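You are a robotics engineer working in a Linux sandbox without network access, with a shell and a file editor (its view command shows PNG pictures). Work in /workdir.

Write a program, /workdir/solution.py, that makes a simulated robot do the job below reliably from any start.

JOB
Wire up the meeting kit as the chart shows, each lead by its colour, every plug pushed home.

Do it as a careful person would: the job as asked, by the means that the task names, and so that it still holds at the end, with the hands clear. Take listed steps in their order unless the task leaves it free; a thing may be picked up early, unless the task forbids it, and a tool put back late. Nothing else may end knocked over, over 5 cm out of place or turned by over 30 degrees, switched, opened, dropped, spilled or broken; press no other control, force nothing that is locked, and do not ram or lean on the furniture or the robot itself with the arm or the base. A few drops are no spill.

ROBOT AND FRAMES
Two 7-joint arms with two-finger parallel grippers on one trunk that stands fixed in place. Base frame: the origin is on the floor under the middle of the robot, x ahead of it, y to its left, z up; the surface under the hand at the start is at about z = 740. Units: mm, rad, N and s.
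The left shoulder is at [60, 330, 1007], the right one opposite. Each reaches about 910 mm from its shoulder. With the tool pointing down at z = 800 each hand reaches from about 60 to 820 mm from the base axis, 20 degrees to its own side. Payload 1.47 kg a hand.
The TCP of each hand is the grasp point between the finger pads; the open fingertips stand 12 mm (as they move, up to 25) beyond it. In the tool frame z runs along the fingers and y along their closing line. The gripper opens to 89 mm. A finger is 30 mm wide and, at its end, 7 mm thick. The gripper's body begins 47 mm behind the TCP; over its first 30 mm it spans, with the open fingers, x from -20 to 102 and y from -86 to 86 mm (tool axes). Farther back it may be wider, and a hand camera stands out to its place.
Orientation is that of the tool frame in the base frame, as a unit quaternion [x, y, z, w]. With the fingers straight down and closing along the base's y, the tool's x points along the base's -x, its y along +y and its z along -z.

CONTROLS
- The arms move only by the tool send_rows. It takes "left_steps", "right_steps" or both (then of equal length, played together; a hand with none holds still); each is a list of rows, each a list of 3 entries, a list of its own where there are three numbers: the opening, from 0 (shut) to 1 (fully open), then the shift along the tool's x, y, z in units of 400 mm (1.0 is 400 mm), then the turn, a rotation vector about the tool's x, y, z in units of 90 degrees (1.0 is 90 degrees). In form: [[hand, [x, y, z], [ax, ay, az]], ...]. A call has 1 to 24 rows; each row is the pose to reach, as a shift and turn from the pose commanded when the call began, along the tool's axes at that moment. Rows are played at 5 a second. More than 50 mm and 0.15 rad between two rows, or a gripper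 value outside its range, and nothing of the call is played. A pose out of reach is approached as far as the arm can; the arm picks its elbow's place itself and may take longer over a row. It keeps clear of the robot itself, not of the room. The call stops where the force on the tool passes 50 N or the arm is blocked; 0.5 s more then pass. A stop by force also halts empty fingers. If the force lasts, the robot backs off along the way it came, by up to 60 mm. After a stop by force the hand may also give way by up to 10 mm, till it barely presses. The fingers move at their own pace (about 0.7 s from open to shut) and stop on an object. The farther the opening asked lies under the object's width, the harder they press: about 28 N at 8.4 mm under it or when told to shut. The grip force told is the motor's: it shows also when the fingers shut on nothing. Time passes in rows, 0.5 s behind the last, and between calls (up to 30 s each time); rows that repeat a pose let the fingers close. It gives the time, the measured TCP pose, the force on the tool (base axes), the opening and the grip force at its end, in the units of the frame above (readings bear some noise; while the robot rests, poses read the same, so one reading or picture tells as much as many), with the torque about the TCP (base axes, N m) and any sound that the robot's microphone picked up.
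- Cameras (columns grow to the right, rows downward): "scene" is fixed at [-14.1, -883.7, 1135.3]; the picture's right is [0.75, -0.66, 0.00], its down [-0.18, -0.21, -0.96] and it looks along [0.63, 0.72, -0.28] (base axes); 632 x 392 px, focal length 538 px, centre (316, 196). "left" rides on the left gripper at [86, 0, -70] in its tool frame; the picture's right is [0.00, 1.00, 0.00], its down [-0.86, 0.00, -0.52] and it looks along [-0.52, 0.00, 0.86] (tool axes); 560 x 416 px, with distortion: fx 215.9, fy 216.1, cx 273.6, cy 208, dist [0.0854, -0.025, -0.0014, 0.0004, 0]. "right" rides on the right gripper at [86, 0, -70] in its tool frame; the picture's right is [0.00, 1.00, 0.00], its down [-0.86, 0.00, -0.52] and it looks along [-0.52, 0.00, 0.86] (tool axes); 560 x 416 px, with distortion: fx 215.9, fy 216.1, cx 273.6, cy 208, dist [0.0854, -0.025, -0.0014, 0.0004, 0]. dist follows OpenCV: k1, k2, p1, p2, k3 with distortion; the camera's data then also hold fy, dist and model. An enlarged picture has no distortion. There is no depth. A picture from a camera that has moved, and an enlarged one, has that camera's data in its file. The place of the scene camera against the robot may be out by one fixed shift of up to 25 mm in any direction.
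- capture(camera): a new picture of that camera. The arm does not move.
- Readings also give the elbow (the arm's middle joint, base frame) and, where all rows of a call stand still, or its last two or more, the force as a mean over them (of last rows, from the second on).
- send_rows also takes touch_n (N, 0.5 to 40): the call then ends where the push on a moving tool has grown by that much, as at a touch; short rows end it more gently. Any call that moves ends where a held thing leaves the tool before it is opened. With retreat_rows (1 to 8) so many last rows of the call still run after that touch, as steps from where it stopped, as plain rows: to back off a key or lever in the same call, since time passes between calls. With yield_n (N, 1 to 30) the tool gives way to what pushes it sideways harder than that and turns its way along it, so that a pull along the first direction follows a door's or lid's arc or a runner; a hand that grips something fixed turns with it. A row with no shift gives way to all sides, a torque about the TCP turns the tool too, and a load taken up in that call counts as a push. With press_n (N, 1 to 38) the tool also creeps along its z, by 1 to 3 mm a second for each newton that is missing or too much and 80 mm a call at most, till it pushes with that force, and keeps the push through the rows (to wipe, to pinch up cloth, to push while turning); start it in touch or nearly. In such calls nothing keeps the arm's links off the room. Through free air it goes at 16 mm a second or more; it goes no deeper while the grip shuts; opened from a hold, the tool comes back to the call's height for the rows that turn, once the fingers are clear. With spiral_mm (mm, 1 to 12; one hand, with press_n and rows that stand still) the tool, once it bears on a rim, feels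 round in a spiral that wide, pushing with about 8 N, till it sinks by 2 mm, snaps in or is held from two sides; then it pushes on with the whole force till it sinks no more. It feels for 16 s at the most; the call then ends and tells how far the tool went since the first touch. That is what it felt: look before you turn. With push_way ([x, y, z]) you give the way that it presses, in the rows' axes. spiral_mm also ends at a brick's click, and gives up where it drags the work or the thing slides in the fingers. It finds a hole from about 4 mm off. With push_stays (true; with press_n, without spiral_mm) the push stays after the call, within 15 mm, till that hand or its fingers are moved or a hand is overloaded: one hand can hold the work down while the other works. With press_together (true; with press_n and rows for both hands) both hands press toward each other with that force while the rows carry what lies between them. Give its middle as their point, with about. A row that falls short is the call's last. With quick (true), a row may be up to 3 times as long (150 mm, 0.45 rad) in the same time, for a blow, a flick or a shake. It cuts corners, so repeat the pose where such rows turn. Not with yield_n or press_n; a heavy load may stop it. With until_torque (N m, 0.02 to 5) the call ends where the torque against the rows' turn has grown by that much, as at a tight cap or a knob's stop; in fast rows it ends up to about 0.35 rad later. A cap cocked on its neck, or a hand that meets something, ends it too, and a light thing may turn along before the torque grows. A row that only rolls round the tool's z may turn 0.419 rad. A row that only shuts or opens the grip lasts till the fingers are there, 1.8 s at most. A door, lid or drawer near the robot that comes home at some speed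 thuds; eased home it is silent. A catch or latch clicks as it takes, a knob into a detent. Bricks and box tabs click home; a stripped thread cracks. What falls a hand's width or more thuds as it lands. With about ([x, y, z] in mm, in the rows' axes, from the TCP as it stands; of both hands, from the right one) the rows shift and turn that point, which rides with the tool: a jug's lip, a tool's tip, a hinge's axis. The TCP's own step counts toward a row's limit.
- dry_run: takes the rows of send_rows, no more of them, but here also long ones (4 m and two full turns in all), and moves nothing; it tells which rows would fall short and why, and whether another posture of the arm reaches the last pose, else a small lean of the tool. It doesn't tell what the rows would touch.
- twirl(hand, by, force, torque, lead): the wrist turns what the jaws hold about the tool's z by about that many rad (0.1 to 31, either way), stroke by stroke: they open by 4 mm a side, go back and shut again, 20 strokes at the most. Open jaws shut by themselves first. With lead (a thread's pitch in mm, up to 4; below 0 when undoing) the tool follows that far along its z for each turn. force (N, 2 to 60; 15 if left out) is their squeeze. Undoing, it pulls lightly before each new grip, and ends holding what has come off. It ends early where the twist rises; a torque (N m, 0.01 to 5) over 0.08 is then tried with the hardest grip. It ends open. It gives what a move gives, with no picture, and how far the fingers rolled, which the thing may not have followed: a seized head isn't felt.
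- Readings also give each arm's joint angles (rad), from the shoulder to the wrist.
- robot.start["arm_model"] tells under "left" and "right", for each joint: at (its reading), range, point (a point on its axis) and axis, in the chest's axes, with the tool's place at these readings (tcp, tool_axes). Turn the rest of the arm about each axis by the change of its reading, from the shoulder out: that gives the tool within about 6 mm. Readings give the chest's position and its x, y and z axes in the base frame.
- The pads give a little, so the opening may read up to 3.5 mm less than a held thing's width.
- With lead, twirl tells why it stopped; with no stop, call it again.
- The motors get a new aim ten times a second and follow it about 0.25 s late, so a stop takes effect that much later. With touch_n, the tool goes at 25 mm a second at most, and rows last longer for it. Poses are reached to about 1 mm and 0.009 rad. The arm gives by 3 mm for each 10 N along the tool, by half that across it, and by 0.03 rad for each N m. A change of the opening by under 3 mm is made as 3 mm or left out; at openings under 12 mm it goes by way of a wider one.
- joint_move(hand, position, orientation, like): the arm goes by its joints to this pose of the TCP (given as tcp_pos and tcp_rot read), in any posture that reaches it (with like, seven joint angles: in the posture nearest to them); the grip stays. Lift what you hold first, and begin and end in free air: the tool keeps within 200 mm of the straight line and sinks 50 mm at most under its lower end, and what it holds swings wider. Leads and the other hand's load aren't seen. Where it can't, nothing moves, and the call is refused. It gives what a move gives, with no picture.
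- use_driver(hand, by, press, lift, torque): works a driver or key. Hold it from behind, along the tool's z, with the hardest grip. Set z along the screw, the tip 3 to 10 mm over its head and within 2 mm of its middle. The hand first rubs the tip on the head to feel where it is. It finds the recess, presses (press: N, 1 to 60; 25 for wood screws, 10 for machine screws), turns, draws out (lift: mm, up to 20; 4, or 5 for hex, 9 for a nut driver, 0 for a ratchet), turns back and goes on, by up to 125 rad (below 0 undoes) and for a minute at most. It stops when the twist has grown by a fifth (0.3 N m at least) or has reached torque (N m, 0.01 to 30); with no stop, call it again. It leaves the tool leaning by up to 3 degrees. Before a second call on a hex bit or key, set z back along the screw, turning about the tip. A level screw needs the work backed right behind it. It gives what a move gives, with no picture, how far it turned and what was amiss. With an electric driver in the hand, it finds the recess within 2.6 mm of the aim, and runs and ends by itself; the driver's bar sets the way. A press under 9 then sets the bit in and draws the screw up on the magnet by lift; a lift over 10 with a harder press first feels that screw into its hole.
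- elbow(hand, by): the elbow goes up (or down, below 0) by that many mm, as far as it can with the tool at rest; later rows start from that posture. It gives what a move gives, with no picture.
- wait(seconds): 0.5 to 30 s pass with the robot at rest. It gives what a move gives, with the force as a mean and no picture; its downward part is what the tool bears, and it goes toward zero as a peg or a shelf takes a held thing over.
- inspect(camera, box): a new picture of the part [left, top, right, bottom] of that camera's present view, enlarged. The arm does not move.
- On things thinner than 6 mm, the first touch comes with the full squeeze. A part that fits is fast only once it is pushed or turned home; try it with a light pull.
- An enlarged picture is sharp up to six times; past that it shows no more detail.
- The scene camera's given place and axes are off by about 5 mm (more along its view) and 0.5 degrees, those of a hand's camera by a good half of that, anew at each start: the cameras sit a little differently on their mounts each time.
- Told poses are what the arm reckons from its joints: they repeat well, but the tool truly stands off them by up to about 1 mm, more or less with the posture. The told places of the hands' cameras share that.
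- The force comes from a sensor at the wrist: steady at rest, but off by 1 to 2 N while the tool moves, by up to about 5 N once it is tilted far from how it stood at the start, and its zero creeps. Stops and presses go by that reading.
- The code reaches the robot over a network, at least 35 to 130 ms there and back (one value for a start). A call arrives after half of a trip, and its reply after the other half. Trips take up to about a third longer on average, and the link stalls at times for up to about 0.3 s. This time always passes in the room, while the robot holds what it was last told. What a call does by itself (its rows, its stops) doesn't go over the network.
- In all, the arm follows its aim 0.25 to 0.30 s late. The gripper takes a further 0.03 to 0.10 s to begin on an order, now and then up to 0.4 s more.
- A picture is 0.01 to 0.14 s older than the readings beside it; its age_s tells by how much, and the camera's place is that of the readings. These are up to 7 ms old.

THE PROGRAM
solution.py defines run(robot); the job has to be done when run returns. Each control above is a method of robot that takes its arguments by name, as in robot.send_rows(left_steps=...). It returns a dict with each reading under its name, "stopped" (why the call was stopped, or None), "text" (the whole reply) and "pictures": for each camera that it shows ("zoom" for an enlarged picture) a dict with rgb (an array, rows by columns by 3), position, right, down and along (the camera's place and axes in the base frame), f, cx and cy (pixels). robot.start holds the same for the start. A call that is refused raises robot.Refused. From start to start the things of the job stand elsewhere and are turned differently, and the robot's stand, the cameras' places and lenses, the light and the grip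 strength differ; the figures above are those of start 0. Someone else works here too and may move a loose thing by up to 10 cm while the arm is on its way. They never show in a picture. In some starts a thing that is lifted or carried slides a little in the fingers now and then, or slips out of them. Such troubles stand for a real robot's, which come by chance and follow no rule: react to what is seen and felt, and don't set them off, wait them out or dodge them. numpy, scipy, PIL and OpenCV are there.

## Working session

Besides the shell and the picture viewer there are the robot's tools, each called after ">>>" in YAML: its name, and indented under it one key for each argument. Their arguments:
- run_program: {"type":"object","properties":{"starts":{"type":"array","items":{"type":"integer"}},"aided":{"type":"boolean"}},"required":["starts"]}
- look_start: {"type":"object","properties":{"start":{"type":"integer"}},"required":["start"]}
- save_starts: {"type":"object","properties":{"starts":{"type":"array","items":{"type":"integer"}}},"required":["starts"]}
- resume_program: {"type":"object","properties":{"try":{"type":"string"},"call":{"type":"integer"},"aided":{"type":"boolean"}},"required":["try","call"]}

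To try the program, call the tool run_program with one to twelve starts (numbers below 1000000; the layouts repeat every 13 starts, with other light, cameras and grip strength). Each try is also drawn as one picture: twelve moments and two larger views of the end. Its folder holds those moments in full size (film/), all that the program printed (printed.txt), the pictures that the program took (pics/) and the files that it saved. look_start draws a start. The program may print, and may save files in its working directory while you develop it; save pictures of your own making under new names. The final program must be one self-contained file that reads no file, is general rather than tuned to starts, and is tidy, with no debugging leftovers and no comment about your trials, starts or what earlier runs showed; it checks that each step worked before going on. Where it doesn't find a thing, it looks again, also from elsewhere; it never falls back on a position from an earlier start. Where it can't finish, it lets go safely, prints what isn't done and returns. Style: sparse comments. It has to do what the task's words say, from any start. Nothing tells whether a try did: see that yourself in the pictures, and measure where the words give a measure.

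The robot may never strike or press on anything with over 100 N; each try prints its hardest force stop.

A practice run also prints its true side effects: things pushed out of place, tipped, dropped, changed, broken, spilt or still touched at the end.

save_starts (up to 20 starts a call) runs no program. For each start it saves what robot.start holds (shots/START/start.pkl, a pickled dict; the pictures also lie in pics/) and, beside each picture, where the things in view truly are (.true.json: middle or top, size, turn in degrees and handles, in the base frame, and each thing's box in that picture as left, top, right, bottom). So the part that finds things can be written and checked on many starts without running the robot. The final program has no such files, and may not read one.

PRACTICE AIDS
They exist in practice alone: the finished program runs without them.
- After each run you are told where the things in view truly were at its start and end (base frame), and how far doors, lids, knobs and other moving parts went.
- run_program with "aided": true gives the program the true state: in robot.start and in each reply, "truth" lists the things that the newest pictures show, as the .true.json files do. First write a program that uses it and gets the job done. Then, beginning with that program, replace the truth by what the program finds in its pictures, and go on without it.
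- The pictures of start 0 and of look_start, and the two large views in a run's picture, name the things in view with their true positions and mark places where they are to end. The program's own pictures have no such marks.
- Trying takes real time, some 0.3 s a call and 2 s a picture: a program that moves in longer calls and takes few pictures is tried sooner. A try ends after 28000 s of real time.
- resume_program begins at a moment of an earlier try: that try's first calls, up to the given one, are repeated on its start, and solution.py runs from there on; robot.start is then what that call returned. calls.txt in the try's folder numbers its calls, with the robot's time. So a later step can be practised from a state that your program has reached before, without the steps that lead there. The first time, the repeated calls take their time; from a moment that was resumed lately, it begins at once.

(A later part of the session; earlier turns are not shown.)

```bash
cd /workdir; cat src/a_head.py src/b_view.py src/c_plug.py
```

```text
"""Wires up the meeting kit: reads the chart, then takes each plug and pushes it home."""
from collections import Counter, defaultdict, namedtuple

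import cv2
import numpy as np
from scipy import ndimage
from scipy.optimize import least_squares
from scipy.spatial.transform import Rotation

HANDS = ("left", "right")
UP = np.array([0.0, 0.0, 1.0])
TABLE_GUESS = 740.0
FULL_OPENING = 89.0
ELBOW_ROOM = {"left": 40.0, "right": 190.0}

# The kit's front in mm: along the board from its first socket, and up from the table.
SOCKET_U = np.array([0, 89, 168.5, 208.5, 248.5, 310, 352, 394, 436, 478, 562, 665, 773.0])
SOCKET_KIND = "dc lan lan lan lan lan dc audio video usb video usb audio".split()
SOCKET_HEIGHT = 28.0
PLATE = (26.0, 18.0)
DEVICES = [(-33, 33, 0.3), (44, 134, 1.0), (145, 271, 0.55), (285, 503, 0.3),
           (522, 602, 0.55), (625, 705, 1.0), (725, 821, 0.3)]
BOARD_SPAN = (-47.0, 837.0)

Kind = namedtuple("Kind", "width height corner nose hole round")
KINDS = {
    "lan": Kind(15.0, 14.0, 1.9, 13.0, (12.9, 9.2), False),
    "usb": Kind(17.0, 12.0, 1.8, 9.0, (13.2, 5.7), False),
    "video": Kind(21.0, 12.0, 1.8, 9.0, (15.2, 5.7), False),
    "dc": Kind(13.0, 13.0, 4.0, 10.0, (6.7, 6.7), True),
    "audio": Kind(12.0, 12.0, 4.0, 14.0, (4.7, 4.7), True),
}
BODY_LENGTH = 30.0
BOOT_LENGTH = 10.0
BOOT_RADII = (4.15, 3.0)
EDGE_NOISE = 0.4
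PLUG_SCORE = 0.45
# Each colour's hue, how far that may be off (degrees), and its saturation.
HUES = {"red": (356, 14, 0.57), "orange": (21, 11, 0.6), "yellow": (48, 15, 0.66),
        "green": (135, 40, 0.42), "blue": (222, 35, 0.64)}

# Where the TCP is behind the body's front, the room beside the plug, the fingertips' height.
# A firm grasp will do for pushing the plug in; the others only shift it to a better place.
Grasp = namedtuple("Grasp", "back gap rise firm cost")
GRASPS = [Grasp(19.5, 7.0, 1.7, True, 0.0), Grasp(19.5, 3.5, 1.7, True, 0.3), Grasp(24.0, 3.5, 1.7, True, 0.6),
          Grasp(17.0, 4.0, 6.5, False, 1.3), Grasp(34.0, 4.0, 1.7, False, 1.1), Grasp(5.0, 4.0, 1.7, False, 1.4),
          Grasp(48.0, 3.5, 1.0, False, 1.7), Grasp(-7.0, 3.5, 1.7, False, 2.0), Grasp(60.0, 5.0, 0.8, False, 2.4)]
SLIDE_COST = 2.6
SHORT_LEAD = 180.0
FINGER_LENGTH = 25.0
HOVER_HEIGHT = 105.0
CARRY_HEIGHT = 70.0
STANDOFF = 14.0
MOST_PUSH = 42.0
AIM_HIGH = 0.7


def turn(yaw=0.0, pitch=0.0, roll=0.0):
    """Axes of a thing whose x points along yaw and rises by pitch."""
    return Rotation.from_euler("ZYX", [yaw, -pitch, roll]).as_matrix()


def tool_axes(yaw=0.0, lean=0.0):
    """Fingers down and leaning forward, the camera behind them."""
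    return turn(yaw, lean) @ np.diag([-1.0, 1.0, -1.0])


def wrap(angle):
    return (angle + np.pi) % (2 * np.pi) - np.pi


def finger_reach(opening):
    """How far the fingertips stand beyond the TCP."""
    return float(np.interp(opening, [0, 15, 29, 44, 60, 75, 89], [24.1, 25.2, 24.8, 23.3, 20.7, 16.8, 12.0]))


def corners(xs, ys, zs):
    return np.array([[x, y, z] for x in xs for y in ys for z in zs], float)


def ramp(value, zero, one):
    return np.clip((value - zero) / (one - zero), 0, 1)


def crest(before, top, after):
    """Offset of the peak of a parabola through three neighbouring values."""
    return np.clip(0.5 * (before - after) / np.minimum(before - 2 * top + after, -1e-9), -1, 1)


class Pose(namedtuple("Pose", "at axes")):
    """A place and axes. A plug's is the middle of its body's front, with x toward the nose."""

    def place(self, local):
        return self.at + np.asarray(local, float) @ self.axes.T

    def moved(self, step):
        return Pose(self.place(step[:3]), self.axes @ Rotation.from_rotvec(step[3:]).as_matrix())

    def seen_from(self, frame):
        return Pose(frame.axes.T @ (self.at - frame.at), frame.axes.T @ self.axes)

    def carried_by(self, frame):
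        return Pose(frame.place(self.at), frame.axes @ self.axes)

    @property
    def yaw(self):
        return float(np.arctan2(self.axes[1, 0], self.axes[0, 0]))

    @property
    def pitch(self):
        return float(np.arcsin(np.clip(self.axes[2, 0], -1, 1)))


class View:
    """A picture with its camera; mount is a correction (shift, turn) in the camera's axes."""

    def __init__(self, picture, mount=None, tool=None, opening=None):
        self.picture, self.tool, self.opening = picture, tool, opening
        self.margin = 7 if mount is None else 2
        self.rgb = np.asarray(picture["rgb"])
        self.origin = np.array(picture["position"], float)
        self.axes = np.array([picture["right"], picture["down"], picture["along"]], float).T
        if mount is not None:
            self.origin = self.origin + self.axes @ mount[:3]
            self.axes = self.axes @ Rotation.from_rotvec(mount[3:]).as_matrix()
        self.focal = np.array([picture["f"], picture.get("fy", picture["f"])], float)
        self.centre = np.array([picture["cx"], picture["cy"]], float) - 0.5
        self.dist = np.array(picture.get("dist", np.zeros(5)), float)

    def project(self, points):
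        local = (np.asarray(points, float) - self.origin) @ self.axes
        depth = np.where(local[..., 2] > 1.0, local[..., 2], np.nan)
        x, y = local[..., 0] / depth, local[..., 1] / depth
        if self.dist.any():
            k1, k2, p1, p2, k3 = self.dist
            r2 = x * x + y * y
            gain = np.where(r2 < 2.8, 1 + r2 * (k1 + r2 * (k2 + r2 * k3)), np.nan)
            x, y = (x * gain + 2 * p1 * x * y + p2 * (r2 + 2 * x * x),
                    y * gain + p1 * (r2 + 2 * y * y) + 2 * p2 * x * y)
        return np.stack([x, y], -1) * self.focal + self.centre

    def ground(self, height):
        """Where each pixel's ray meets a level plane; far off for rays that don't."""
        rows, columns = self.rgb.shape[:2]
        flat = (np.stack(np.meshgrid(np.arange(columns), np.arange(rows)), -1) - self.centre) / self.focal
        if self.dist.any():
            flat = cv2.undistortPoints(flat.reshape(-1, 1, 2), np.eye(3), self.dist).reshape(flat.shape)
        rays = flat @ self.axes[:, :2].T + self.axes[:, 2]
        return self.origin + rays * (self.origin[2] - height) / np.maximum(-rays[..., 2:], 0.01)

    def scale(self, point):
        """Pixels to the millimetre at a point."""
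        return self.focal[0] / max((point - self.origin) @ self.axes[:, 2], 30.0)

    def clear(self):
        """1 where the gripper doesn't hide the view."""
        half, tip = self.opening / 2, finger_reach(self.opening)
        parts = [corners((-20, 24), (-70, 70), (-47, -62))]
        for side in (-1, 1):
            knuckle = corners((-15, 19), (side * half, side * (half + 18)), [tip - 35])
            parts.append(corners((-15, 15), (side * half, side * (half + 7.5)), (tip, tip - 36)))
            parts.append(np.vstack([knuckle, corners((-15, 15), (side * half, side * (half + 13)), [tip - 19])]))
            parts.append(np.vstack([knuckle, corners((-15, 19), (side * 5, side * 60), [-50])]))
        return self.without([self.tool.place(part) for part in parts], self.margin * self.focal[0] / 216)

    def without(self, solids, margin=0):
        """1 outside the hulls of these point clouds, widened by so many pixels."""
        free = np.ones(self.rgb.shape[:2], np.float32)
        for solid in solids:
            outline = self.project(solid)
            outline = outline[np.isfinite(outline).all(1)]
            if len(outline) > 2:
                cv2.fillConvexPoly(free, cv2.convexHull(outline.round().astype(np.int32)), 0)
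        return cv2.erode(free, np.ones((2 * int(margin) + 1,) * 2, np.uint8))

    def sample(self, points, image=None):
        """The picture's values at points in the room; 0 outside of it."""
        image = self.rgb.astype(np.float32) if image is None else image
        at = np.nan_to_num(self.project(points), nan=-9.0).astype(np.float32)
        flat = at.reshape(-1, at.shape[-2], 2)
        return cv2.remap(image, flat, None, cv2.INTER_LINEAR).reshape(at.shape[:-1] + image.shape[2:])


class Board:
    """The row of sockets: the first one's place and the direction in which plugs go in."""

    def __init__(self, origin, yaw, offsets=SOCKET_U):
        self.origin, self.yaw, self.offsets = np.array(origin, float), yaw, offsets
        self.inward = np.array([np.cos(yaw), np.sin(yaw), 0.0])
        self.along = np.array([np.sin(yaw), -np.cos(yaw), 0.0])
        self.table = self.origin[2] - SOCKET_HEIGHT

    def point(self, u, out, height):
        u, out, height = (np.asarray(a, float)[..., None] for a in (u, out, height))
        return self.origin + u * self.along - out * self.inward + (height - SOCKET_HEIGHT) * UP

    def socket(self, index):
        return self.point(self.offsets[index], 0, SOCKET_HEIGHT)

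    def place(self, point):
        """A point's distance along the board and out from it."""
        offset = np.asarray(point) - self.origin
        return np.stack([offset @ self.along, -offset @ self.inward], -1)


def board_front(u, height):
    """Expected brightness and redness (both as logs) of the kit's front."""
    shade, red = np.full(u.shape, 0.55), np.zeros(u.shape)
    for left, right, grey in DEVICES:
        shade[(u > left) & (u < right)] = grey
    for at, kind in zip(SOCKET_U, SOCKET_KIND):
        across, up = abs(u - at), abs(height - SOCKET_HEIGHT)
        shade[(across < PLATE[0] / 2) & (up < PLATE[1] / 2)] = 0.72
        shade[(across < KINDS[kind].hole[0] / 2) & (up < KINDS[kind].hole[1] / 2)] = 0.35
    shade[height < 13], red[height < 13] = 0.5, 0.7
    shade[height < -2], red[height < -2] = 1.0, 0.0
    return np.stack([np.log(shade), red], -1), (u > BOARD_SPAN[0]) & (u < BOARD_SPAN[1])


def find_board(views, table):
    """Rough pose of the board, by matching its front, and the quality of the match."""
    heights = np.array([-12, 5, 9, 21.5, 28, 34.5, 47.0])
    run = np.arange(-800, 800, 4.0)
    firsts = np.arange(-720, 0, 2.0)
    model, inside = board_front(*np.broadcast_arrays(run[None, None] - firsts[:, None, None], heights[None, :, None]))
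    model = (model * inside[..., None]).reshape(len(firsts), -1, 2).astype(np.float32)
    inside = inside.reshape(len(firsts), -1).astype(np.float32)
    images = []
    for view in views:
        logs = np.log(cv2.GaussianBlur(view.rgb.astype(np.float32), (0, 0), 0.7) + 8)
        images.append(np.dstack([logs.mean(2), logs[..., 0] - logs[..., 2], view.clear()]))
    depths = np.arange(380, 860, 4.0)
    best = (-1.0, None)
    for yaw in np.arange(-0.2, 0.201, 0.0125):
        line = Board([0, 0, table + SOCKET_HEIGHT], yaw)
        points = line.point(run[None, None], -depths[:, None, None], heights[None, :, None])
        score, weight = 0.0, 0.0
        for view, image in zip(views, images):
            seen = view.sample(points, image).reshape(len(depths), -1, 3)
            valid = (seen[..., 2] > 0.99).astype(np.float32)
            count = valid @ inside.T + 1e-3
            cross, spread, model_spread = 0.0, 1e-3, 1e-3
            for channel in range(2):
                a, b = seen[..., channel] * valid, model[..., channel]
                sum_a, sum_b = a @ inside.T, valid @ b.T
                cross = cross + a @ b.T - sum_a * sum_b / count
                spread = spread + (a * a) @ inside.T - sum_a ** 2 / count
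                model_spread = model_spread + valid @ (b * b).T - sum_b ** 2 / count
            score = score + count * cross / np.sqrt(np.maximum(spread * model_spread, 1.0))
            weight = weight + count
        score = score / np.maximum(weight, 1200)
        i, j = np.unravel_index(score.argmax(), score.shape)
        if score[i, j] > best[0]:
            best = (float(score[i, j]), Board(line.point(firsts[j], -depths[i], SOCKET_HEIGHT), yaw))
    return best[1], best[0]


def find_socket(view, board, index, reach, hole_only=False):
    """Where a socket's middle shows on the board's front, and how well it matches."""
    fine = 5 if view.focal[0] < 400 else 8
    kind = KINDS[SOCKET_KIND[index]]
    half = np.array(kind.hole) / 2 + 1.2 if hole_only else np.array(PLATE) / 2 + 2.5

    def grid(extra):
        nu, nz = ((half + extra) * fine).astype(int)
        return np.meshgrid(np.arange(-nu, nu + 1) / fine, np.arange(-nz, nz + 1) / fine)

    def slopes(image):
        image = cv2.GaussianBlur(image.astype(np.float32), (0, 0), 2.0)
        return np.dstack([cv2.Sobel(image, -1, 1, 0), cv2.Sobel(image, -1, 0, 1)]) * fine / 8

    u, z = grid(0)
    if kind.round:
        hole = np.clip((kind.hole[0] / 2 - np.hypot(u, z)) * fine + 0.5, 0, 1)
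    else:
        hole = np.clip(np.minimum(kind.hole[0] / 2 - abs(u), kind.hole[1] / 2 - abs(z)) * fine + 0.5, 0, 1)
    plate = np.clip(np.minimum(PLATE[0] / 2 - abs(u), PLATE[1] / 2 - abs(z)) * fine + 0.5, 0, 1)
    grey = next(g for left, right, g in DEVICES if left < SOCKET_U[index] < right)
    model = slopes(np.clip(np.log(0.72 / grey), -0.3, 0.7) * plate - hole)
    support = (np.linalg.norm(model, axis=2) > 0.03).astype(np.float32)

    u, z = grid(reach)
    points = board.point(board.offsets[index] + u, 0, SOCKET_HEIGHT + z)
    free = np.ones(view.rgb.shape[:2], np.float32) if hole_only else view.clear()
    patch = view.sample(points, np.dstack([np.log(view.rgb.mean(2, dtype=np.float32) + 12), free]))
    seen = slopes(patch[..., 0])
    size = np.linalg.norm(seen, axis=2, keepdims=True)
    seen = seen / np.sqrt(size + 0.1)
    energy = cv2.matchTemplate((seen ** 2).sum(2), support, cv2.TM_CCORR)
    score = cv2.matchTemplate(seen, model, cv2.TM_CCORR)
    match = score / np.sqrt(np.maximum(energy, 1e-6) * (model ** 2).sum())
    j, i = np.unravel_index((score * match.clip(0)).argmax(), score.shape)
    if not (0 < i < score.shape[1] - 1 and 0 < j < score.shape[0] - 1):
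        return board.socket(index), 0.0
    if patch[j:j + model.shape[0], i:i + model.shape[1], 1].min() < 0.99:
        return board.socket(index), 0.0
    du = i + crest(*score[j, i - 1:i + 2]) - (score.shape[1] - 1) / 2
    dz = j + crest(*score[j - 1:j + 2, i]) - (score.shape[0] - 1) / 2
    return board.socket(index) + (du * board.along + dz * UP) / fine, float(match[j, i])


def calibrate(views, board):
    """Fits the board's pose, its sockets' spacing and both cameras' mounts to views of the sockets."""
    mounts = {name: np.zeros(6) for name in HANDS}
    sightings = []
    for reach in (13.0, 5.0, 2.5):
        sightings = []
        for name, raw in views:
            view = View(raw.picture, mounts[name] if reach < 10 else None, raw.tool, raw.opening)
            for index in range(len(SOCKET_U)):
                ray = board.socket(index) - view.origin
                if np.linalg.norm(ray) < 330 and ray @ board.inward > 0.36 * np.linalg.norm(ray):
                    point, match = find_socket(view, board, index, reach)
                    if match > 0.55:
                        sightings.append((name, raw.picture, index, view.project(point)))
        if any(sum(s[0] == name for s in sightings) < 8 for name in HANDS):
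            return None
        height = board.origin[2]

        def unpack(x):
            fitted = Board([x[0], x[1], height], x[2] / 1000, SOCKET_U + x[15:])
            return fitted, {name: x[3 + 6 * k:9 + 6 * k] / [1, 1, 1, 1000, 1000, 1000] for k, name in enumerate(HANDS)}

        def misses(x):
            fitted, mount = unpack(x)
            off = [View(picture, mount[name]).project(fitted.socket(index)) - pixel
                   for name, picture, index, pixel in sightings]
            return np.r_[np.ravel(off) / 0.35, x[3:15] / np.tile([4, 4, 4, 6, 6, 6], 2), x[15:] / 0.7]

        fit = least_squares(misses, np.r_[board.origin[:2], board.yaw * 1000, np.zeros(12 + len(SOCKET_U))],
                            loss="soft_l1", max_nfev=25)
        board, mounts = unpack(fit.x)
    dbg("calib", len(sightings), np.median(abs(fit.fun[:2 * len(sightings)])) * 0.35, np.sort(abs(fit.fun[:2 * len(sightings)]))[-5:] * 0.35, fit.x)
    if np.median(abs(fit.fun[:2 * len(sightings)])) > 2.0:
        return None
    return board, mounts


def ring(x, radius):
    angle = np.arange(24) * np.pi / 12
    return np.column_stack([np.full(24, x), radius * np.cos(angle), radius * np.sin(angle)])


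def middle(pose):
    """The middle of a plug's body."""
    return pose.place([-BODY_LENGTH / 2, 0, 0])


def plug_parts(kind):
    """Point clouds whose hulls are the body, the boot and the start of the cord."""
    a, b = np.meshgrid(np.linspace(0, np.pi / 2, 5), np.linspace(0, np.pi / 2, 5))
    octant = np.stack([np.sin(a), np.cos(a) * np.cos(b), np.cos(a) * np.sin(b)], -1).reshape(-1, 3)
    corner = np.array([BODY_LENGTH, kind.width, kind.height]) / 2 - kind.corner + kind.corner * octant
    body = (corners((-1, 1), (-1, 1), (-1, 1))[:, None] * corner).reshape(-1, 3) - [BODY_LENGTH / 2, 0, 0]
    end = -BODY_LENGTH - BOOT_LENGTH
    boot = np.vstack([ring(-BODY_LENGTH, BOOT_RADII[0]), ring(end, BOOT_RADII[1])])
    return body, boot, np.vstack([ring(end, 3.4), ring(end - 12, 4.5)])


def plug_outline(view, pose, parts):
    """Points of the plug's silhouette, in its own axes, with their outward normals in the picture."""
    hulls = []
    for part in parts:
        flat = view.project(pose.place(part))
        if not np.isfinite(flat).all():
            return np.zeros((0, 3)), np.zeros((0, 2))
        order = cv2.convexHull(flat.astype(np.float32), returnPoints=False).ravel()
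        hulls.append((part[order], flat[order]))
    points, normals = [], []
    for index, count in ((0, 110), (1, 36)):
        solid, flat = (np.vstack([a, a[:1]]) for a in hulls[index])
        run = np.r_[0, np.cumsum(np.linalg.norm(np.diff(flat, axis=0), axis=1))]
        at = (np.arange(count) + 0.5) * run[-1] / count
        edge = np.searchsorted(run, at) - 1
        share = ((at - run[edge]) / (run[edge + 1] - run[edge]))[:, None]
        along = flat[edge + 1] - flat[edge]
        normal = along[:, ::-1] * [1, -1] / np.linalg.norm(along, axis=1)[:, None]
        where = flat[edge] + share * along
        normal *= np.sign(((where - flat.mean(0)) * normal).sum(1))[:, None]
        others = [h[1].astype(np.float32) for i, h in enumerate(hulls) if i != index]
        keep = [all(cv2.pointPolygonTest(o, (float(x), float(y)), True) < -2 for o in others) for x, y in where]
        points.append((solid[edge] + share * (solid[edge + 1] - solid[edge]))[keep])
        normals.append(normal[keep])
    return np.vstack(points), np.vstack(normals)


def hue_and_colourfulness(rgb):
    hsv = cv2.cvtColor(np.ascontiguousarray(rgb, np.float32), cv2.COLOR_RGB2HSV)
    return hsv[..., 0], hsv[..., 1] * hsv[..., 2] / (hsv[..., 2] + 0.08)


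def colour_maps(rgb, span):
    """0 to 1: how much each pixel of a white-balanced picture is of each lead's colour.

    Black is what is much darker than its surroundings, and narrower than span pixels.
    """
    hue, strength = hue_and_colourfulness(rgb)
    bright = rgb.max(-1) + 0.03
    around = cv2.morphologyEx(bright, cv2.MORPH_CLOSE, np.ones((int(span) | 1,) * 2, np.uint8))
    maps = {}
    for colour, (middle, reach, level) in HUES.items():
        off = abs((hue - middle + 180) % 360 - 180)
        maps[colour] = ramp(strength / level, 0.35, 0.8) * ramp(off, reach + 3, reach - 3)
    plain = ramp(strength, 0.45, 0.3) * (1 - maps["green"])
    maps["black"] = ramp(np.log(around / bright), 0.4, 0.8) * ramp(around, 0.35, 0.5) * plain
    return maps


def outline_map(view, rgb, colour):
    """An image that falls off where one leaves a plug of this colour; the fingers are too like the black one."""
    rgb = cv2.GaussianBlur(rgb.astype(np.float32), (0, 0), 0.8)
    if colour == "black":
        return np.where(view.clear() > 0, -0.7 * np.log(rgb.mean(2) + 0.05), np.nan).astype(np.float32)
    hue, strength = hue_and_colourfulness(rgb)
    middle, reach, level = HUES[colour]
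    return strength / level * np.clip(np.cos(np.radians(hue - middle)), 0, 1) ** (70 / reach)


def find_edges(image, where, normals, reach):
    """Offset along each normal of the steepest fall in the image, and that fall's size."""
    steps = np.arange(-reach - 2, reach + 2.01, 0.5)
    at = (where[:, None] + steps[None, :, None] * normals[:, None]).astype(np.float32)
    line = cv2.remap(image, at, None, cv2.INTER_LINEAR, borderMode=cv2.BORDER_REPLICATE)
    fall = np.nan_to_num(line[:, :-6] - line[:, 6:])
    steps = steps[3:-3]
    peak = (fall * (1 - 0.5 * (steps / (reach + 1)) ** 2))[:, 1:-1].argmax(1) + 1
    rows = np.arange(len(where))
    top = fall[rows, peak]
    return steps[peak] + 0.5 * crest(fall[rows, peak - 1], top, fall[rows, peak + 1]), top


def fit_plug(view, image, kind, guess, slack):
    """Moves the plug's model onto its outline in a colour map.

    slack is how far (mm, rad) the pose may be expected to lie from the guess, in the plug's axes.
    Returns the pose and the share of the outline that was found there.
    """
    parts, slack = plug_parts(kind), np.asarray(slack, float)
    scale = view.scale(guess.at)
    step, found = np.zeros(6), 0.0
    for reach in (3.0, 2.0, 1.2, 0.8, 0.6, 0.6):
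        points, normals = plug_outline(view, guess.moved(step), parts)
        if len(points) < 20:
            return guess, 0.0
        where = view.project(guess.moved(step).place(points))
        offset, fall = find_edges(image, where, normals, max(2.0, round(reach * scale)))
        weight = np.clip(fall / 0.25, 0, 1) * (fall > 0.04)
        shifts = [view.project(guess.moved(step + 1e-4 * e).place(points)) - where for e in np.eye(6)]
        slope = np.stack([(s * normals).sum(1) for s in shifts], 1) / 1e-4 / scale
        miss, change = offset / scale, np.zeros(6)
        for _ in range(6):
            trust = weight / (1 + ((miss - slope @ change) / (0.3 * reach)) ** 2) ** 2 / EDGE_NOISE ** 2
            normal = slope.T @ (slope * trust[:, None]) + np.diag(1 / slack ** 2)
            change = np.linalg.solve(normal, slope.T @ (trust * miss) - step / slack ** 2)
        step = step + change
        found = float(np.mean((fall > 0.07) & (abs(miss - slope @ change) < 0.4)))
    return guess.moved(step), found


def best_fit(view, rgb, colour, kind, guess, slack, shifts):
    """The best of the fits that begin at these shifts along the plug, since its nose can pass for its body."""
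    image = outline_map(view, rgb, colour)
    fits = [fit_plug(view, image, kind, guess.moved(np.r_[shift, np.zeros(5)]), slack) for shift in shifts]
    return max(fits, key=lambda fit: fit[1])


def grasp_width(kind, grasp):
    """The width of what comes between the fingers: the body, else the boot, else the cord."""
    front = grasp.back - 15
    return kind.width if front < BODY_LENGTH else 2 * BOOT_RADII[0] if front < BODY_LENGTH + BOOT_LENGTH else 5.0
```

```bash
cd /workdir; cat src/d_sight.py src/e_arm.py src/f_chart.py
```

```text
def table_white(view, board):
    """The colour of the lit table top in this camera."""
    u, out = np.meshgrid(np.arange(*BOARD_SPAN, 4.0), np.arange(20, 200, 4.0))
    seen = view.sample(board.point(u, out, 0), np.dstack([view.rgb, view.clear()]).astype(np.float32))
    seen = seen[seen[..., 3] > 0.99][:, :3]
    shade = seen.min(1)
    return np.median(seen[shade >= np.percentile(shade, 60)], axis=0)


class Sight:
    """What a picture shows on the table before the board, but for the hidden solids."""

    def __init__(self, view, white, board, hidden=()):
        self.view, self.board = view, board
        ground = view.ground(board.table)
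        scale = view.scale(ground[len(ground) // 2, ground.shape[1] // 2])
        self.rgb = view.rgb.astype(np.float32) / white
        smooth = cv2.GaussianBlur(self.rgb, (0, 0), max(0.5, 0.4 * scale))
        self.usable = view.clear() * (board.place(ground)[..., 1] > 7)
        shown = self.usable * view.without(hidden, 1 + 1.5 * scale)
        self.maps = {colour: (found * shown).astype(np.float32)
                     for colour, found in colour_maps(smooth, 55 * scale).items()}
        under = 1 - view.without([solid * [1, 1, 0] + (board.table + 6) * UP for solid in hidden])
        self.clutter = np.max([under, ramp(self.maps["black"], 0.7, 1.0)] + [self.maps[c] for c in HUES], axis=0)

    def grid(self, height):
        u, out = np.meshgrid(np.arange(BOARD_SPAN[0] - 90, BOARD_SPAN[1] + 140, 2.0), np.arange(8, 276, 2.0))
        return self.board.point(u, out, height)

    def plugs(self, colour, kind):
        """The lying plugs of this colour as (score, pose), best first."""
        image = self.maps[colour]
        grid = self.grid(kind.height / 2)
        solid = cv2.blur(self.view.sample(grid, image), (5, 5))
        middles = grid[(solid > 0.55) & (solid > ndimage.maximum_filter(solid, 7) - 0.12)][:1500]
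        if not len(middles):
            return []
        side, top = kind.width / 2, kind.height / 2
        body = corners((-13, -7, 0, 7, 13), (2 - side, 0, side - 2), (2.5 - top, top - 2.5))
        rest = np.vstack([corners((-20, -10, 0, 10), [-side - 9], [0]), corners((-20, -10, 0, 10), [side + 9], [0]),
                          corners((-21, -26, -31, -36), [0], [-1]), corners((21, 24, 27, 30), [0], [0]),
                          corners((-27, -33), (-8, 8), [-1])])
        turns = np.array([turn(yaw) for yaw in np.arange(48) * np.pi / 24])
        spots = middles[:, None, None] + np.vstack([rest, body]) @ turns.transpose(0, 2, 1)
        seen = self.view.sample(spots.reshape(len(middles), -1, 3), image).reshape(spots.shape[:-1])
        left, right, tail, nose, neck, body = (part.mean(-1) for part in np.split(seen, [4, 8, 12, 16, 20], -1))
        score = body - 0.5 * np.maximum(left, right) - 0.5 * nose + 0.25 * tail - 0.3 * neck
        found = []
        while score.max() > PLUG_SCORE:
            i, j = np.unravel_index(score.argmax(), score.shape)
            found.append((float(score[i, j]), Pose(middles[i] + turns[j][:, 0] * BODY_LENGTH / 2, turns[j])))
            score[np.linalg.norm(middles - middles[i], axis=1) < 22] = 0
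        return found

    def obstacles(self, pose, kind):
        """Masks of all that lies about a plug, and of what among it is thicker than a cord."""
        scale = self.view.scale(pose.at)
        cord = np.vstack([ring(-50, 4.0), ring(-76, 5.5)]) - [0, 0, kind.height / 2 - 3]
        own = [pose.place(part) for part in plug_parts(kind) + (cord, corners((0, kind.nose), (-7, 7), (-3, 3)))]
        others = (self.clutter * self.view.without(own, 1 + 1.2 * scale) > 0.5).astype(np.float32)
        disc = cv2.getStructuringElement(cv2.MORPH_ELLIPSE, (int(8 * scale) | 1,) * 2)
        return others, cv2.morphologyEx(others, cv2.MORPH_OPEN, disc)

    def crowding(self, pose, kind, colour):
        """For each grasp, the share of its fingers' landing place that other things take up."""
        others, tall = self.obstacles(pose, kind)
        overlaid = self.covered(pose, kind, colour, BODY_LENGTH) > 0.05

        def share(image, xs, ys, height):
            sides = [pose.place(corners(xs, side * ys, [height - kind.height / 2])) for side in (-1, 1)]
            return sum((self.view.sample(side, image) > 0.5).mean() for side in sides)

        shares = []
        for grasp in GRASPS:
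            xs = np.arange(-15, 16, 1.5) - grasp.back
            ys = grasp_width(kind, grasp) / 2 + np.arange(1.5, grasp.gap + 8.5)
            edge = pose.place(corners(xs[[0, -1]], (-ys[-1], ys[-1]), [0]))
            on_board = self.board.place(edge)[:, 1].min() < 8
            cords = share(others, xs, ys, 3) * (1.0 if grasp.rise < 3 else 0.15)
            raised = overlaid * share(others, xs, ys, kind.height + 2)
            shares.append(max(cords, raised) + 2 * share(tall, xs, ys, 8) + on_board)
        return np.array(shares)

    def covered(self, pose, kind, colour, length):
        """The share of a plug's back, over this length from its front, that other leads lie on."""
        back = pose.place(corners(-np.arange(0, length, 1.5), (-2, 0, 2), [kind.height / 2]))
        others = np.max([found for other, found in self.maps.items() if other != colour], axis=0)
        return float((self.view.sample(back, others) > 0.7).mean())

    def way_out(self, pose, kind):
        """The shift that takes a plug into the open past the least; mostly lengthwise, lest it roll over."""
        others, tall = self.obstacles(pose, kind)
        side, low = kind.width / 2, 5 - kind.height / 2
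        body = pose.place(corners(np.arange(-38, kind.nose, 3), np.linspace(-side, side, 5), [low]))
        room = pose.place(corners(np.arange(-38, kind.nose, 3), np.arange(-side - 18, side + 19, 2), [low]))

        def cost(shift):
            swept = body + shift * np.linspace(0.2, 1, 5)[:, None, None]
            u, out = self.board.place(body + shift).T
            astray = max(0, 35 - out.min(), out.max() - 240, BOARD_SPAN[0] - 60 - u.min(), u.max() - BOARD_SPAN[1] - 60)
            return (sum(self.view.sample(points, others + 2 * tall).mean() for points in (swept, room + shift))
                    + np.linalg.norm(shift) / 1000 + astray / 50)

        return min(corners((-55, -42, -28, -14, 14, 28, 42, 55), (-16, -8, 0, 8, 16), [0]) @ pose.axes.T, key=cost)

    def free_spot(self, near, own=None):
        """A plug's pose on bare table near a point; the cord of its own colour doesn't count."""
        bare = self.usable * (cv2.blur(self.rgb.min(2), (3, 3)) > 0.3)
        if own is not None:
            bare = np.maximum(bare, cv2.dilate(self.maps[own], np.ones((3, 3), np.uint8)))
        for colour, found in self.maps.items():
            bare = bare * (found < 0.4) if colour != own else bare
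        grid = self.grid(3.0)
        taken = 1 - self.view.sample(grid, bare.astype(np.float32))
        u, out = np.moveaxis(self.board.place(grid), -1, 0)
        cost = (3000 * cv2.blur(taken, (27, 33)) + 500 * cv2.blur(taken, (41, 45))
                + np.linalg.norm((grid - near)[..., :2], axis=-1))
        cost[(out < 60) | (out > 200) | (u < BOARD_SPAN[0]) | (u > BOARD_SPAN[1])] = np.inf
        return Pose(grid.reshape(-1, 3)[cost.argmin()] + self.board.inward * BODY_LENGTH / 2, turn(self.board.yaw))

    def cord_after(self, colour, pose, socket):
        """Points along which a plug's cord will lie once the plug is in that socket."""
        grid = self.grid(3.0)
        cord = grid[self.view.sample(grid, self.maps[colour]) > 0.4]
        end = pose.place([-150, 0, 0])
        if len(cord):
            end = cord[np.linalg.norm(cord - end, axis=1).argmin()]
        start, bend = socket - 20 * self.board.inward, socket - 110 * self.board.inward
        share = np.linspace(0, 1, 30)[:, None]
        return (1 - share) ** 2 * start + 2 * share * (1 - share) * bend + share ** 2 * end

class Chain:
    """One arm's kinematics, to choose postures that keep its joints and its elbow in bounds."""

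    def __init__(self, start, name):
        model = start["arm_model"][name]
        chest = Pose(np.array(start["chest position"], float), np.array(start["chest axes"], float).T)
        self.rest, self.limits = np.array(model["at"]), np.array(model["range"])
        self.points = chest.place(model["point"])
        self.spins = np.array(model["axis"]) @ chest.axes.T
        self.spins /= np.linalg.norm(self.spins, axis=1)[:, None]
        self.tool = Pose(np.array(model["tcp"]), np.array(model["tool_axes"]).T).carried_by(chest)
        self.side = np.sign(self.points[0, 1])
        self.elbow_limit = abs(self.points[0, 1]) + ELBOW_ROOM[name]

    def forward(self, joints):
        """The tool's pose, the Jacobian (m, rad) and the elbow's place."""
        turns = Rotation.from_rotvec(self.spins * (joints - self.rest)[:, None]).as_matrix()
        axes, shift = np.eye(3), np.zeros(3)
        points, spins = np.zeros((7, 3)), np.zeros((7, 3))
        for k in range(7):
            points[k], spins[k] = axes @ self.points[k] + shift, axes @ self.spins[k]
            axes = axes @ turns[k]
            shift = points[k] - axes @ self.points[k]
        tool = self.tool.carried_by(Pose(shift, axes))
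        return tool, np.vstack([np.cross(spins, tool.at - points).T / 1000, spins.T]), points[3]

    def settle(self, joints, goal, rounds=3):
        for _ in range(rounds):
            tool, jacobian, _ = self.forward(joints)
            miss = np.r_[(goal.at - tool.at) / 1000, Rotation.from_matrix(goal.axes @ tool.axes.T).as_rotvec()]
            joints = joints + jacobian.T @ np.linalg.solve(jacobian @ jacobian.T + 2e-5 * np.eye(6), miss)
        return joints

    def follow(self, joints, goal):
        """The postures that the arm passes on a straight way to the goal."""
        passed = []
        for pose in between(self.forward(joints)[0], goal, 30.0, 0.15):
            joints = self.settle(joints, pose, 1)
            passed.append(joints)
        return passed[:-1] + [self.settle(joints, goal)]

    def postures(self, goal):
        """Postures that reach the goal, each with how far its elbow is swung from the top."""
        reach = goal.at - self.points[0]
        joints = np.array([np.arctan2(reach[1], reach[0]) * self.spins[0, 2], 0.3, 0, 2.0, 0, 0.8, 0])
        tool, jacobian, _ = self.forward(joints)
        joints[6] = wrap(goal.yaw - tool.yaw) * np.sign(jacobian[5, 6])
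        top = self.follow(joints, goal)[-1]
        found = [(top, 0.0)]
        for sense in (1, -1):
            joints, way = top, sense * np.eye(7)[0]
            for count in range(1, 17):
                idle = np.linalg.svd(self.forward(joints)[1])[2][-1]
                way = idle * np.sign(idle @ way)
                joints = self.settle(joints + 0.2 * way, goal, 2)
                found.append((joints, 0.2 * count))
        return [(np.r_[joints[:6], wrap(joints[6])], swing) for joints, swing in found]

    def strain(self, joints):
        """0 for an easy posture, more near a bound, infinite beyond one."""
        room = np.minimum(joints - self.limits[:, 0], self.limits[:, 1] - joints).min()
        elbow = self.forward(joints)[2]
        outward = self.side * elbow[1]
        if room < 0.06 or joints[3] < 0.62 or not 40 < outward < self.elbow_limit or elbow[2] < 1080:
            return np.inf
        return 12 * max(0.0, 0.25 - room) + 4 * max(0.0, 0.95 - joints[3])

    def plan(self, poses, present):
        """The best posture in which to begin a way through the poses, and its cost."""
        best = (np.inf, None)
        for first, swing in sorted(self.postures(poses[0]), key=lambda found: found[1]):
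            cost = 0.5 * swing + 0.08 * abs(first - present).max()
            joints, worst = first, 0.0
            for pose in poses:
                if cost + worst >= best[0]:
                    break
                passed = self.follow(joints, pose)
                joints = passed[-1]
                reached = np.linalg.norm(self.forward(joints)[0].at - pose.at) < 1.0
                worst = max([worst] + [self.strain(j) for j in passed]) if reached else np.inf
            if cost + worst < best[0]:
                best = (cost + worst, first)
        return best


def between(start, goal, step, swing):
    """Evenly spaced poses after start, up to the goal."""
    shift = goal.at - start.at
    spin = Rotation.from_matrix(goal.axes @ start.axes.T).as_rotvec()
    count = int(max(1, np.ceil(np.linalg.norm(shift) / step), np.ceil(np.linalg.norm(spin) / swing)))
    return [Pose(start.at + shift * k / count, Rotation.from_rotvec(spin * k / count).as_matrix() @ start.axes)
            for k in range(1, count + 1)]


def shifted(pose, shift):
    return Pose(pose.at + shift, pose.axes)


class Hand:
    """One arm with its gripper and camera."""

    def __init__(self, robot, name):
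        self.robot, self.name = robot, name
        self.chain = Chain(robot.start, name)
        self.mount, self.white, self.table = None, None, TABLE_GUESS
        self.note(robot.start)
        self.aim, self.grip = self.pose, self.opening
        self.wide = View(robot.start["pictures"][name], None, self.pose, self.opening)
        self.camera = Pose(self.wide.origin, self.wide.axes).seen_from(self.pose)

    def note(self, reply):
        def read(key):
            return np.array(reply[self.name + "_" + key], float)

        self.pose = Pose(read("tcp_pos"), Rotation.from_quat(read("tcp_rot")).as_matrix())
        self.force, self.joints, self.opening = read("wrist_force"), read("joint angles"), float(read("opening"))
        self.stopped = reply["stopped"]
        self.heard = " ".join(line for line in reply["text"].splitlines() if line.startswith("heard"))
        dbg("  ", self.name, reply["time"], self.pose.at, "F", self.force, "o", self.opening, "j7", self.joints[6], "el", read("elbow")[1], self.heard, self.stopped or "")

    def move(self, *goals, opening=None, step=40.0, hold=0, **options):
        """Goes straight through the goals; False if the way was cut short."""
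        if opening is not None:
            self.grip = float(np.clip(opening, 0, FULL_OPENING))
        poses = [self.aim]
        for goal in goals:
            poses += between(poses[-1], goal, step, 0.12)
        poses = poses[1:] + poses[-1:] * hold
        for first in range(0, len(poses), 24):
            chunk = poses[first:first + 24]
            rows = []
            for pose in chunk:
                at, axes = pose.seen_from(self.aim)
                spin = Rotation.from_matrix(axes).as_rotvec() / (np.pi / 2)
                rows.append([self.grip / FULL_OPENING, (at / 400).tolist(), spin.tolist()])
            self.note(self.robot.send_rows(**{self.name + "_steps": rows}, **options))
            self.aim = self.pose if self.stopped else chunk[-1]
            if self.stopped:
                return False
        return True

    def set_fingers(self, opening):
        return self.move(opening=opening, hold=1 + int(abs(opening - self.opening) / 25))

    def trim(self, goal):
        """Takes up what the arm misses of a goal that it was sent to, in free air."""
        for _ in range(3):
            miss = goal.at - self.pose.at
            if np.linalg.norm(miss[1:]) < 0.5:
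                break
            self.move(shifted(self.aim, 0.6 * miss * [0, 1, 1]), hold=1)
        self.aim = self.pose

    def feel_round(self, way, force):
        """Presses along the way and searches in a spiral for the hole."""
        rows = [[self.grip / FULL_OPENING, [0, 0, 0], [0, 0, 0]]] * 4
        self.note(self.robot.send_rows(**{self.name + "_steps": rows}, press_n=force, spiral_mm=5,
                                       push_way=(way @ self.aim.axes).tolist()))
        self.aim = self.pose

    def travel(self, goal, posture):
        """Goes through free air to the goal, in the given posture."""
        try:
            self.note(self.robot.joint_move(hand=self.name, position=goal.at.tolist(), like=posture.tolist(),
                                            orientation=Rotation.from_matrix(goal.axes).as_quat().tolist()))
        except self.robot.Refused as refusal:
            dbg("REFUSED", refusal)
            return False
        self.aim = self.pose if self.stopped else goal
        return not self.stopped

    def go(self, *choices):
        """Travels to one of these poses; the earlier ones are preferred."""
        plans = [self.chain.plan([goal], self.joints) for goal in choices]
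        for k in sorted(range(len(plans)), key=lambda k: plans[k][0] + 0.25 * k):
            if plans[k][1] is not None and self.travel(choices[k], plans[k][1]):
                return True
        return False

    def rise(self, height):
        """Goes straight up until the TCP is that high over the table."""
        return self.move(shifted(self.aim, UP * max(0.0, self.table + height - self.aim.at[2])), step=20)

    def look(self, point=None, zoom=1.0):
        """A picture, enlarged about a point in the room if one is given."""
        if point is None:
            picture = truth(self.robot.capture(camera=self.name))["pictures"][self.name]
        else:
            self.wide.origin, self.wide.axes = self.camera.carried_by(self.pose)
            size = np.array(self.wide.rgb.shape[1::-1], float)
            half = size / zoom / 2
            middle = np.clip(np.nan_to_num(self.wide.project(point)), half, size - half)
            box = [int(round(edge)) for edge in np.r_[middle - half, middle + half]]
            picture = truth(self.robot.inspect(camera=self.name, box=box))["pictures"]["zoom"]
        axes = np.array([picture["right"], picture["down"], picture["along"]], float).T @ self.camera.axes.T
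        self.pose = Pose(picture["position"] - axes @ self.camera.at, Rotation.from_matrix(axes).as_matrix())
        return keep(self, View(picture, self.mount, self.pose, self.opening))



def line_ends(mask):
    """The two upper ends of the largest U in an upright mask, as (column, row)."""
    labels, count = ndimage.label(cv2.morphologyEx(mask, cv2.MORPH_CLOSE, np.ones((11, 5), np.uint8)))
    for label in np.argsort(-np.bincount(labels.ravel())[1:])[:5] + 1:
        rows, columns = np.nonzero(labels == label)
        middle, width, height = (columns.min() + columns.max()) / 2, np.ptp(columns), np.ptp(rows)
        if min(width, height) < 12 or rows[abs(columns - middle) < 2].min() < rows.min() + height / 2:
            continue
        tips = [half & (rows <= rows[half].min() + 6) for half in (columns < middle, columns > middle)]
        if all(rows[tip].min() < rows.min() + height / 3 for tip in tips):
            return [(columns[tip].mean(), rows[tip].min()) for tip in tips]
    return []


def read_chart(view, board):
    """The colour that the chart leads to each socket, or None if it can't be read."""
    u, height = np.meshgrid(np.arange(-100.0, 900.0), np.arange(400.0, -30.0, -1))
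    rgb = cv2.GaussianBlur(view.sample(board.point(u, -180, height)), (0, 0), 0.7)
    paper = cv2.morphologyEx(cv2.blur(rgb, (3, 3)), cv2.MORPH_CLOSE, np.ones((21, 21), np.uint8))
    maps = colour_maps(rgb / (paper + 1), 25)
    pairs = [line_ends((maps[colour] > 0.12).astype(np.uint8)) for colour in HUES]
    pairs = np.array([pair for pair in pairs if pair])
    if len(pairs) < 4:
        return None
    in_row = [abs(np.polyval(np.polyfit(*pair.T, 1), pairs[..., 0]) - pairs[..., 1]).max(1) < 5 for pair in pairs]
    columns, rows = pairs[max(in_row, key=sum)].reshape(-1, 2).T
    if len(columns) < 8:
        return None
    row = np.polyfit(columns, rows, 1)

    # The chart draws the sockets at their true spacing; bend allows for its being seen aslant.
    def layout(first, last, bend):
        share = (SOCKET_U - SOCKET_U[first]) / (SOCKET_U[last] - SOCKET_U[first])
        return columns.min() + np.ptp(columns) * share * (1 + bend) / (1 + bend * share)

    layouts = [layout(first, last, bend) for first in (0, 1) for last in (-2, -1) for bend in np.arange(-.3, .3, .005)]
    misses = [abs(ports[:, None] - columns).min(0).max() for ports in layouts]
    if min(misses) > 0.01 * np.ptp(columns):
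        return None
    wiring = {}
    for index, column in enumerate(layouts[np.argmin(misses)]):
        x, y = int(round(column)), int(np.polyval(row, column))
        shares = {colour: found[y + 6:y + 16, x - 3:x + 4].max(1).mean() for colour, found in maps.items()}
        shares["black"] -= max(shares[colour] for colour in HUES)
        if max(shares.values()) > 0.5:
            wiring[index] = max(shares, key=shares.get)
    for colour in maps:
        kinds = [SOCKET_KIND[index] for index in wiring if wiring[index] == colour]
        if len(kinds) != 2 or kinds[0] != kinds[1]:
            return None
    return wiring
```

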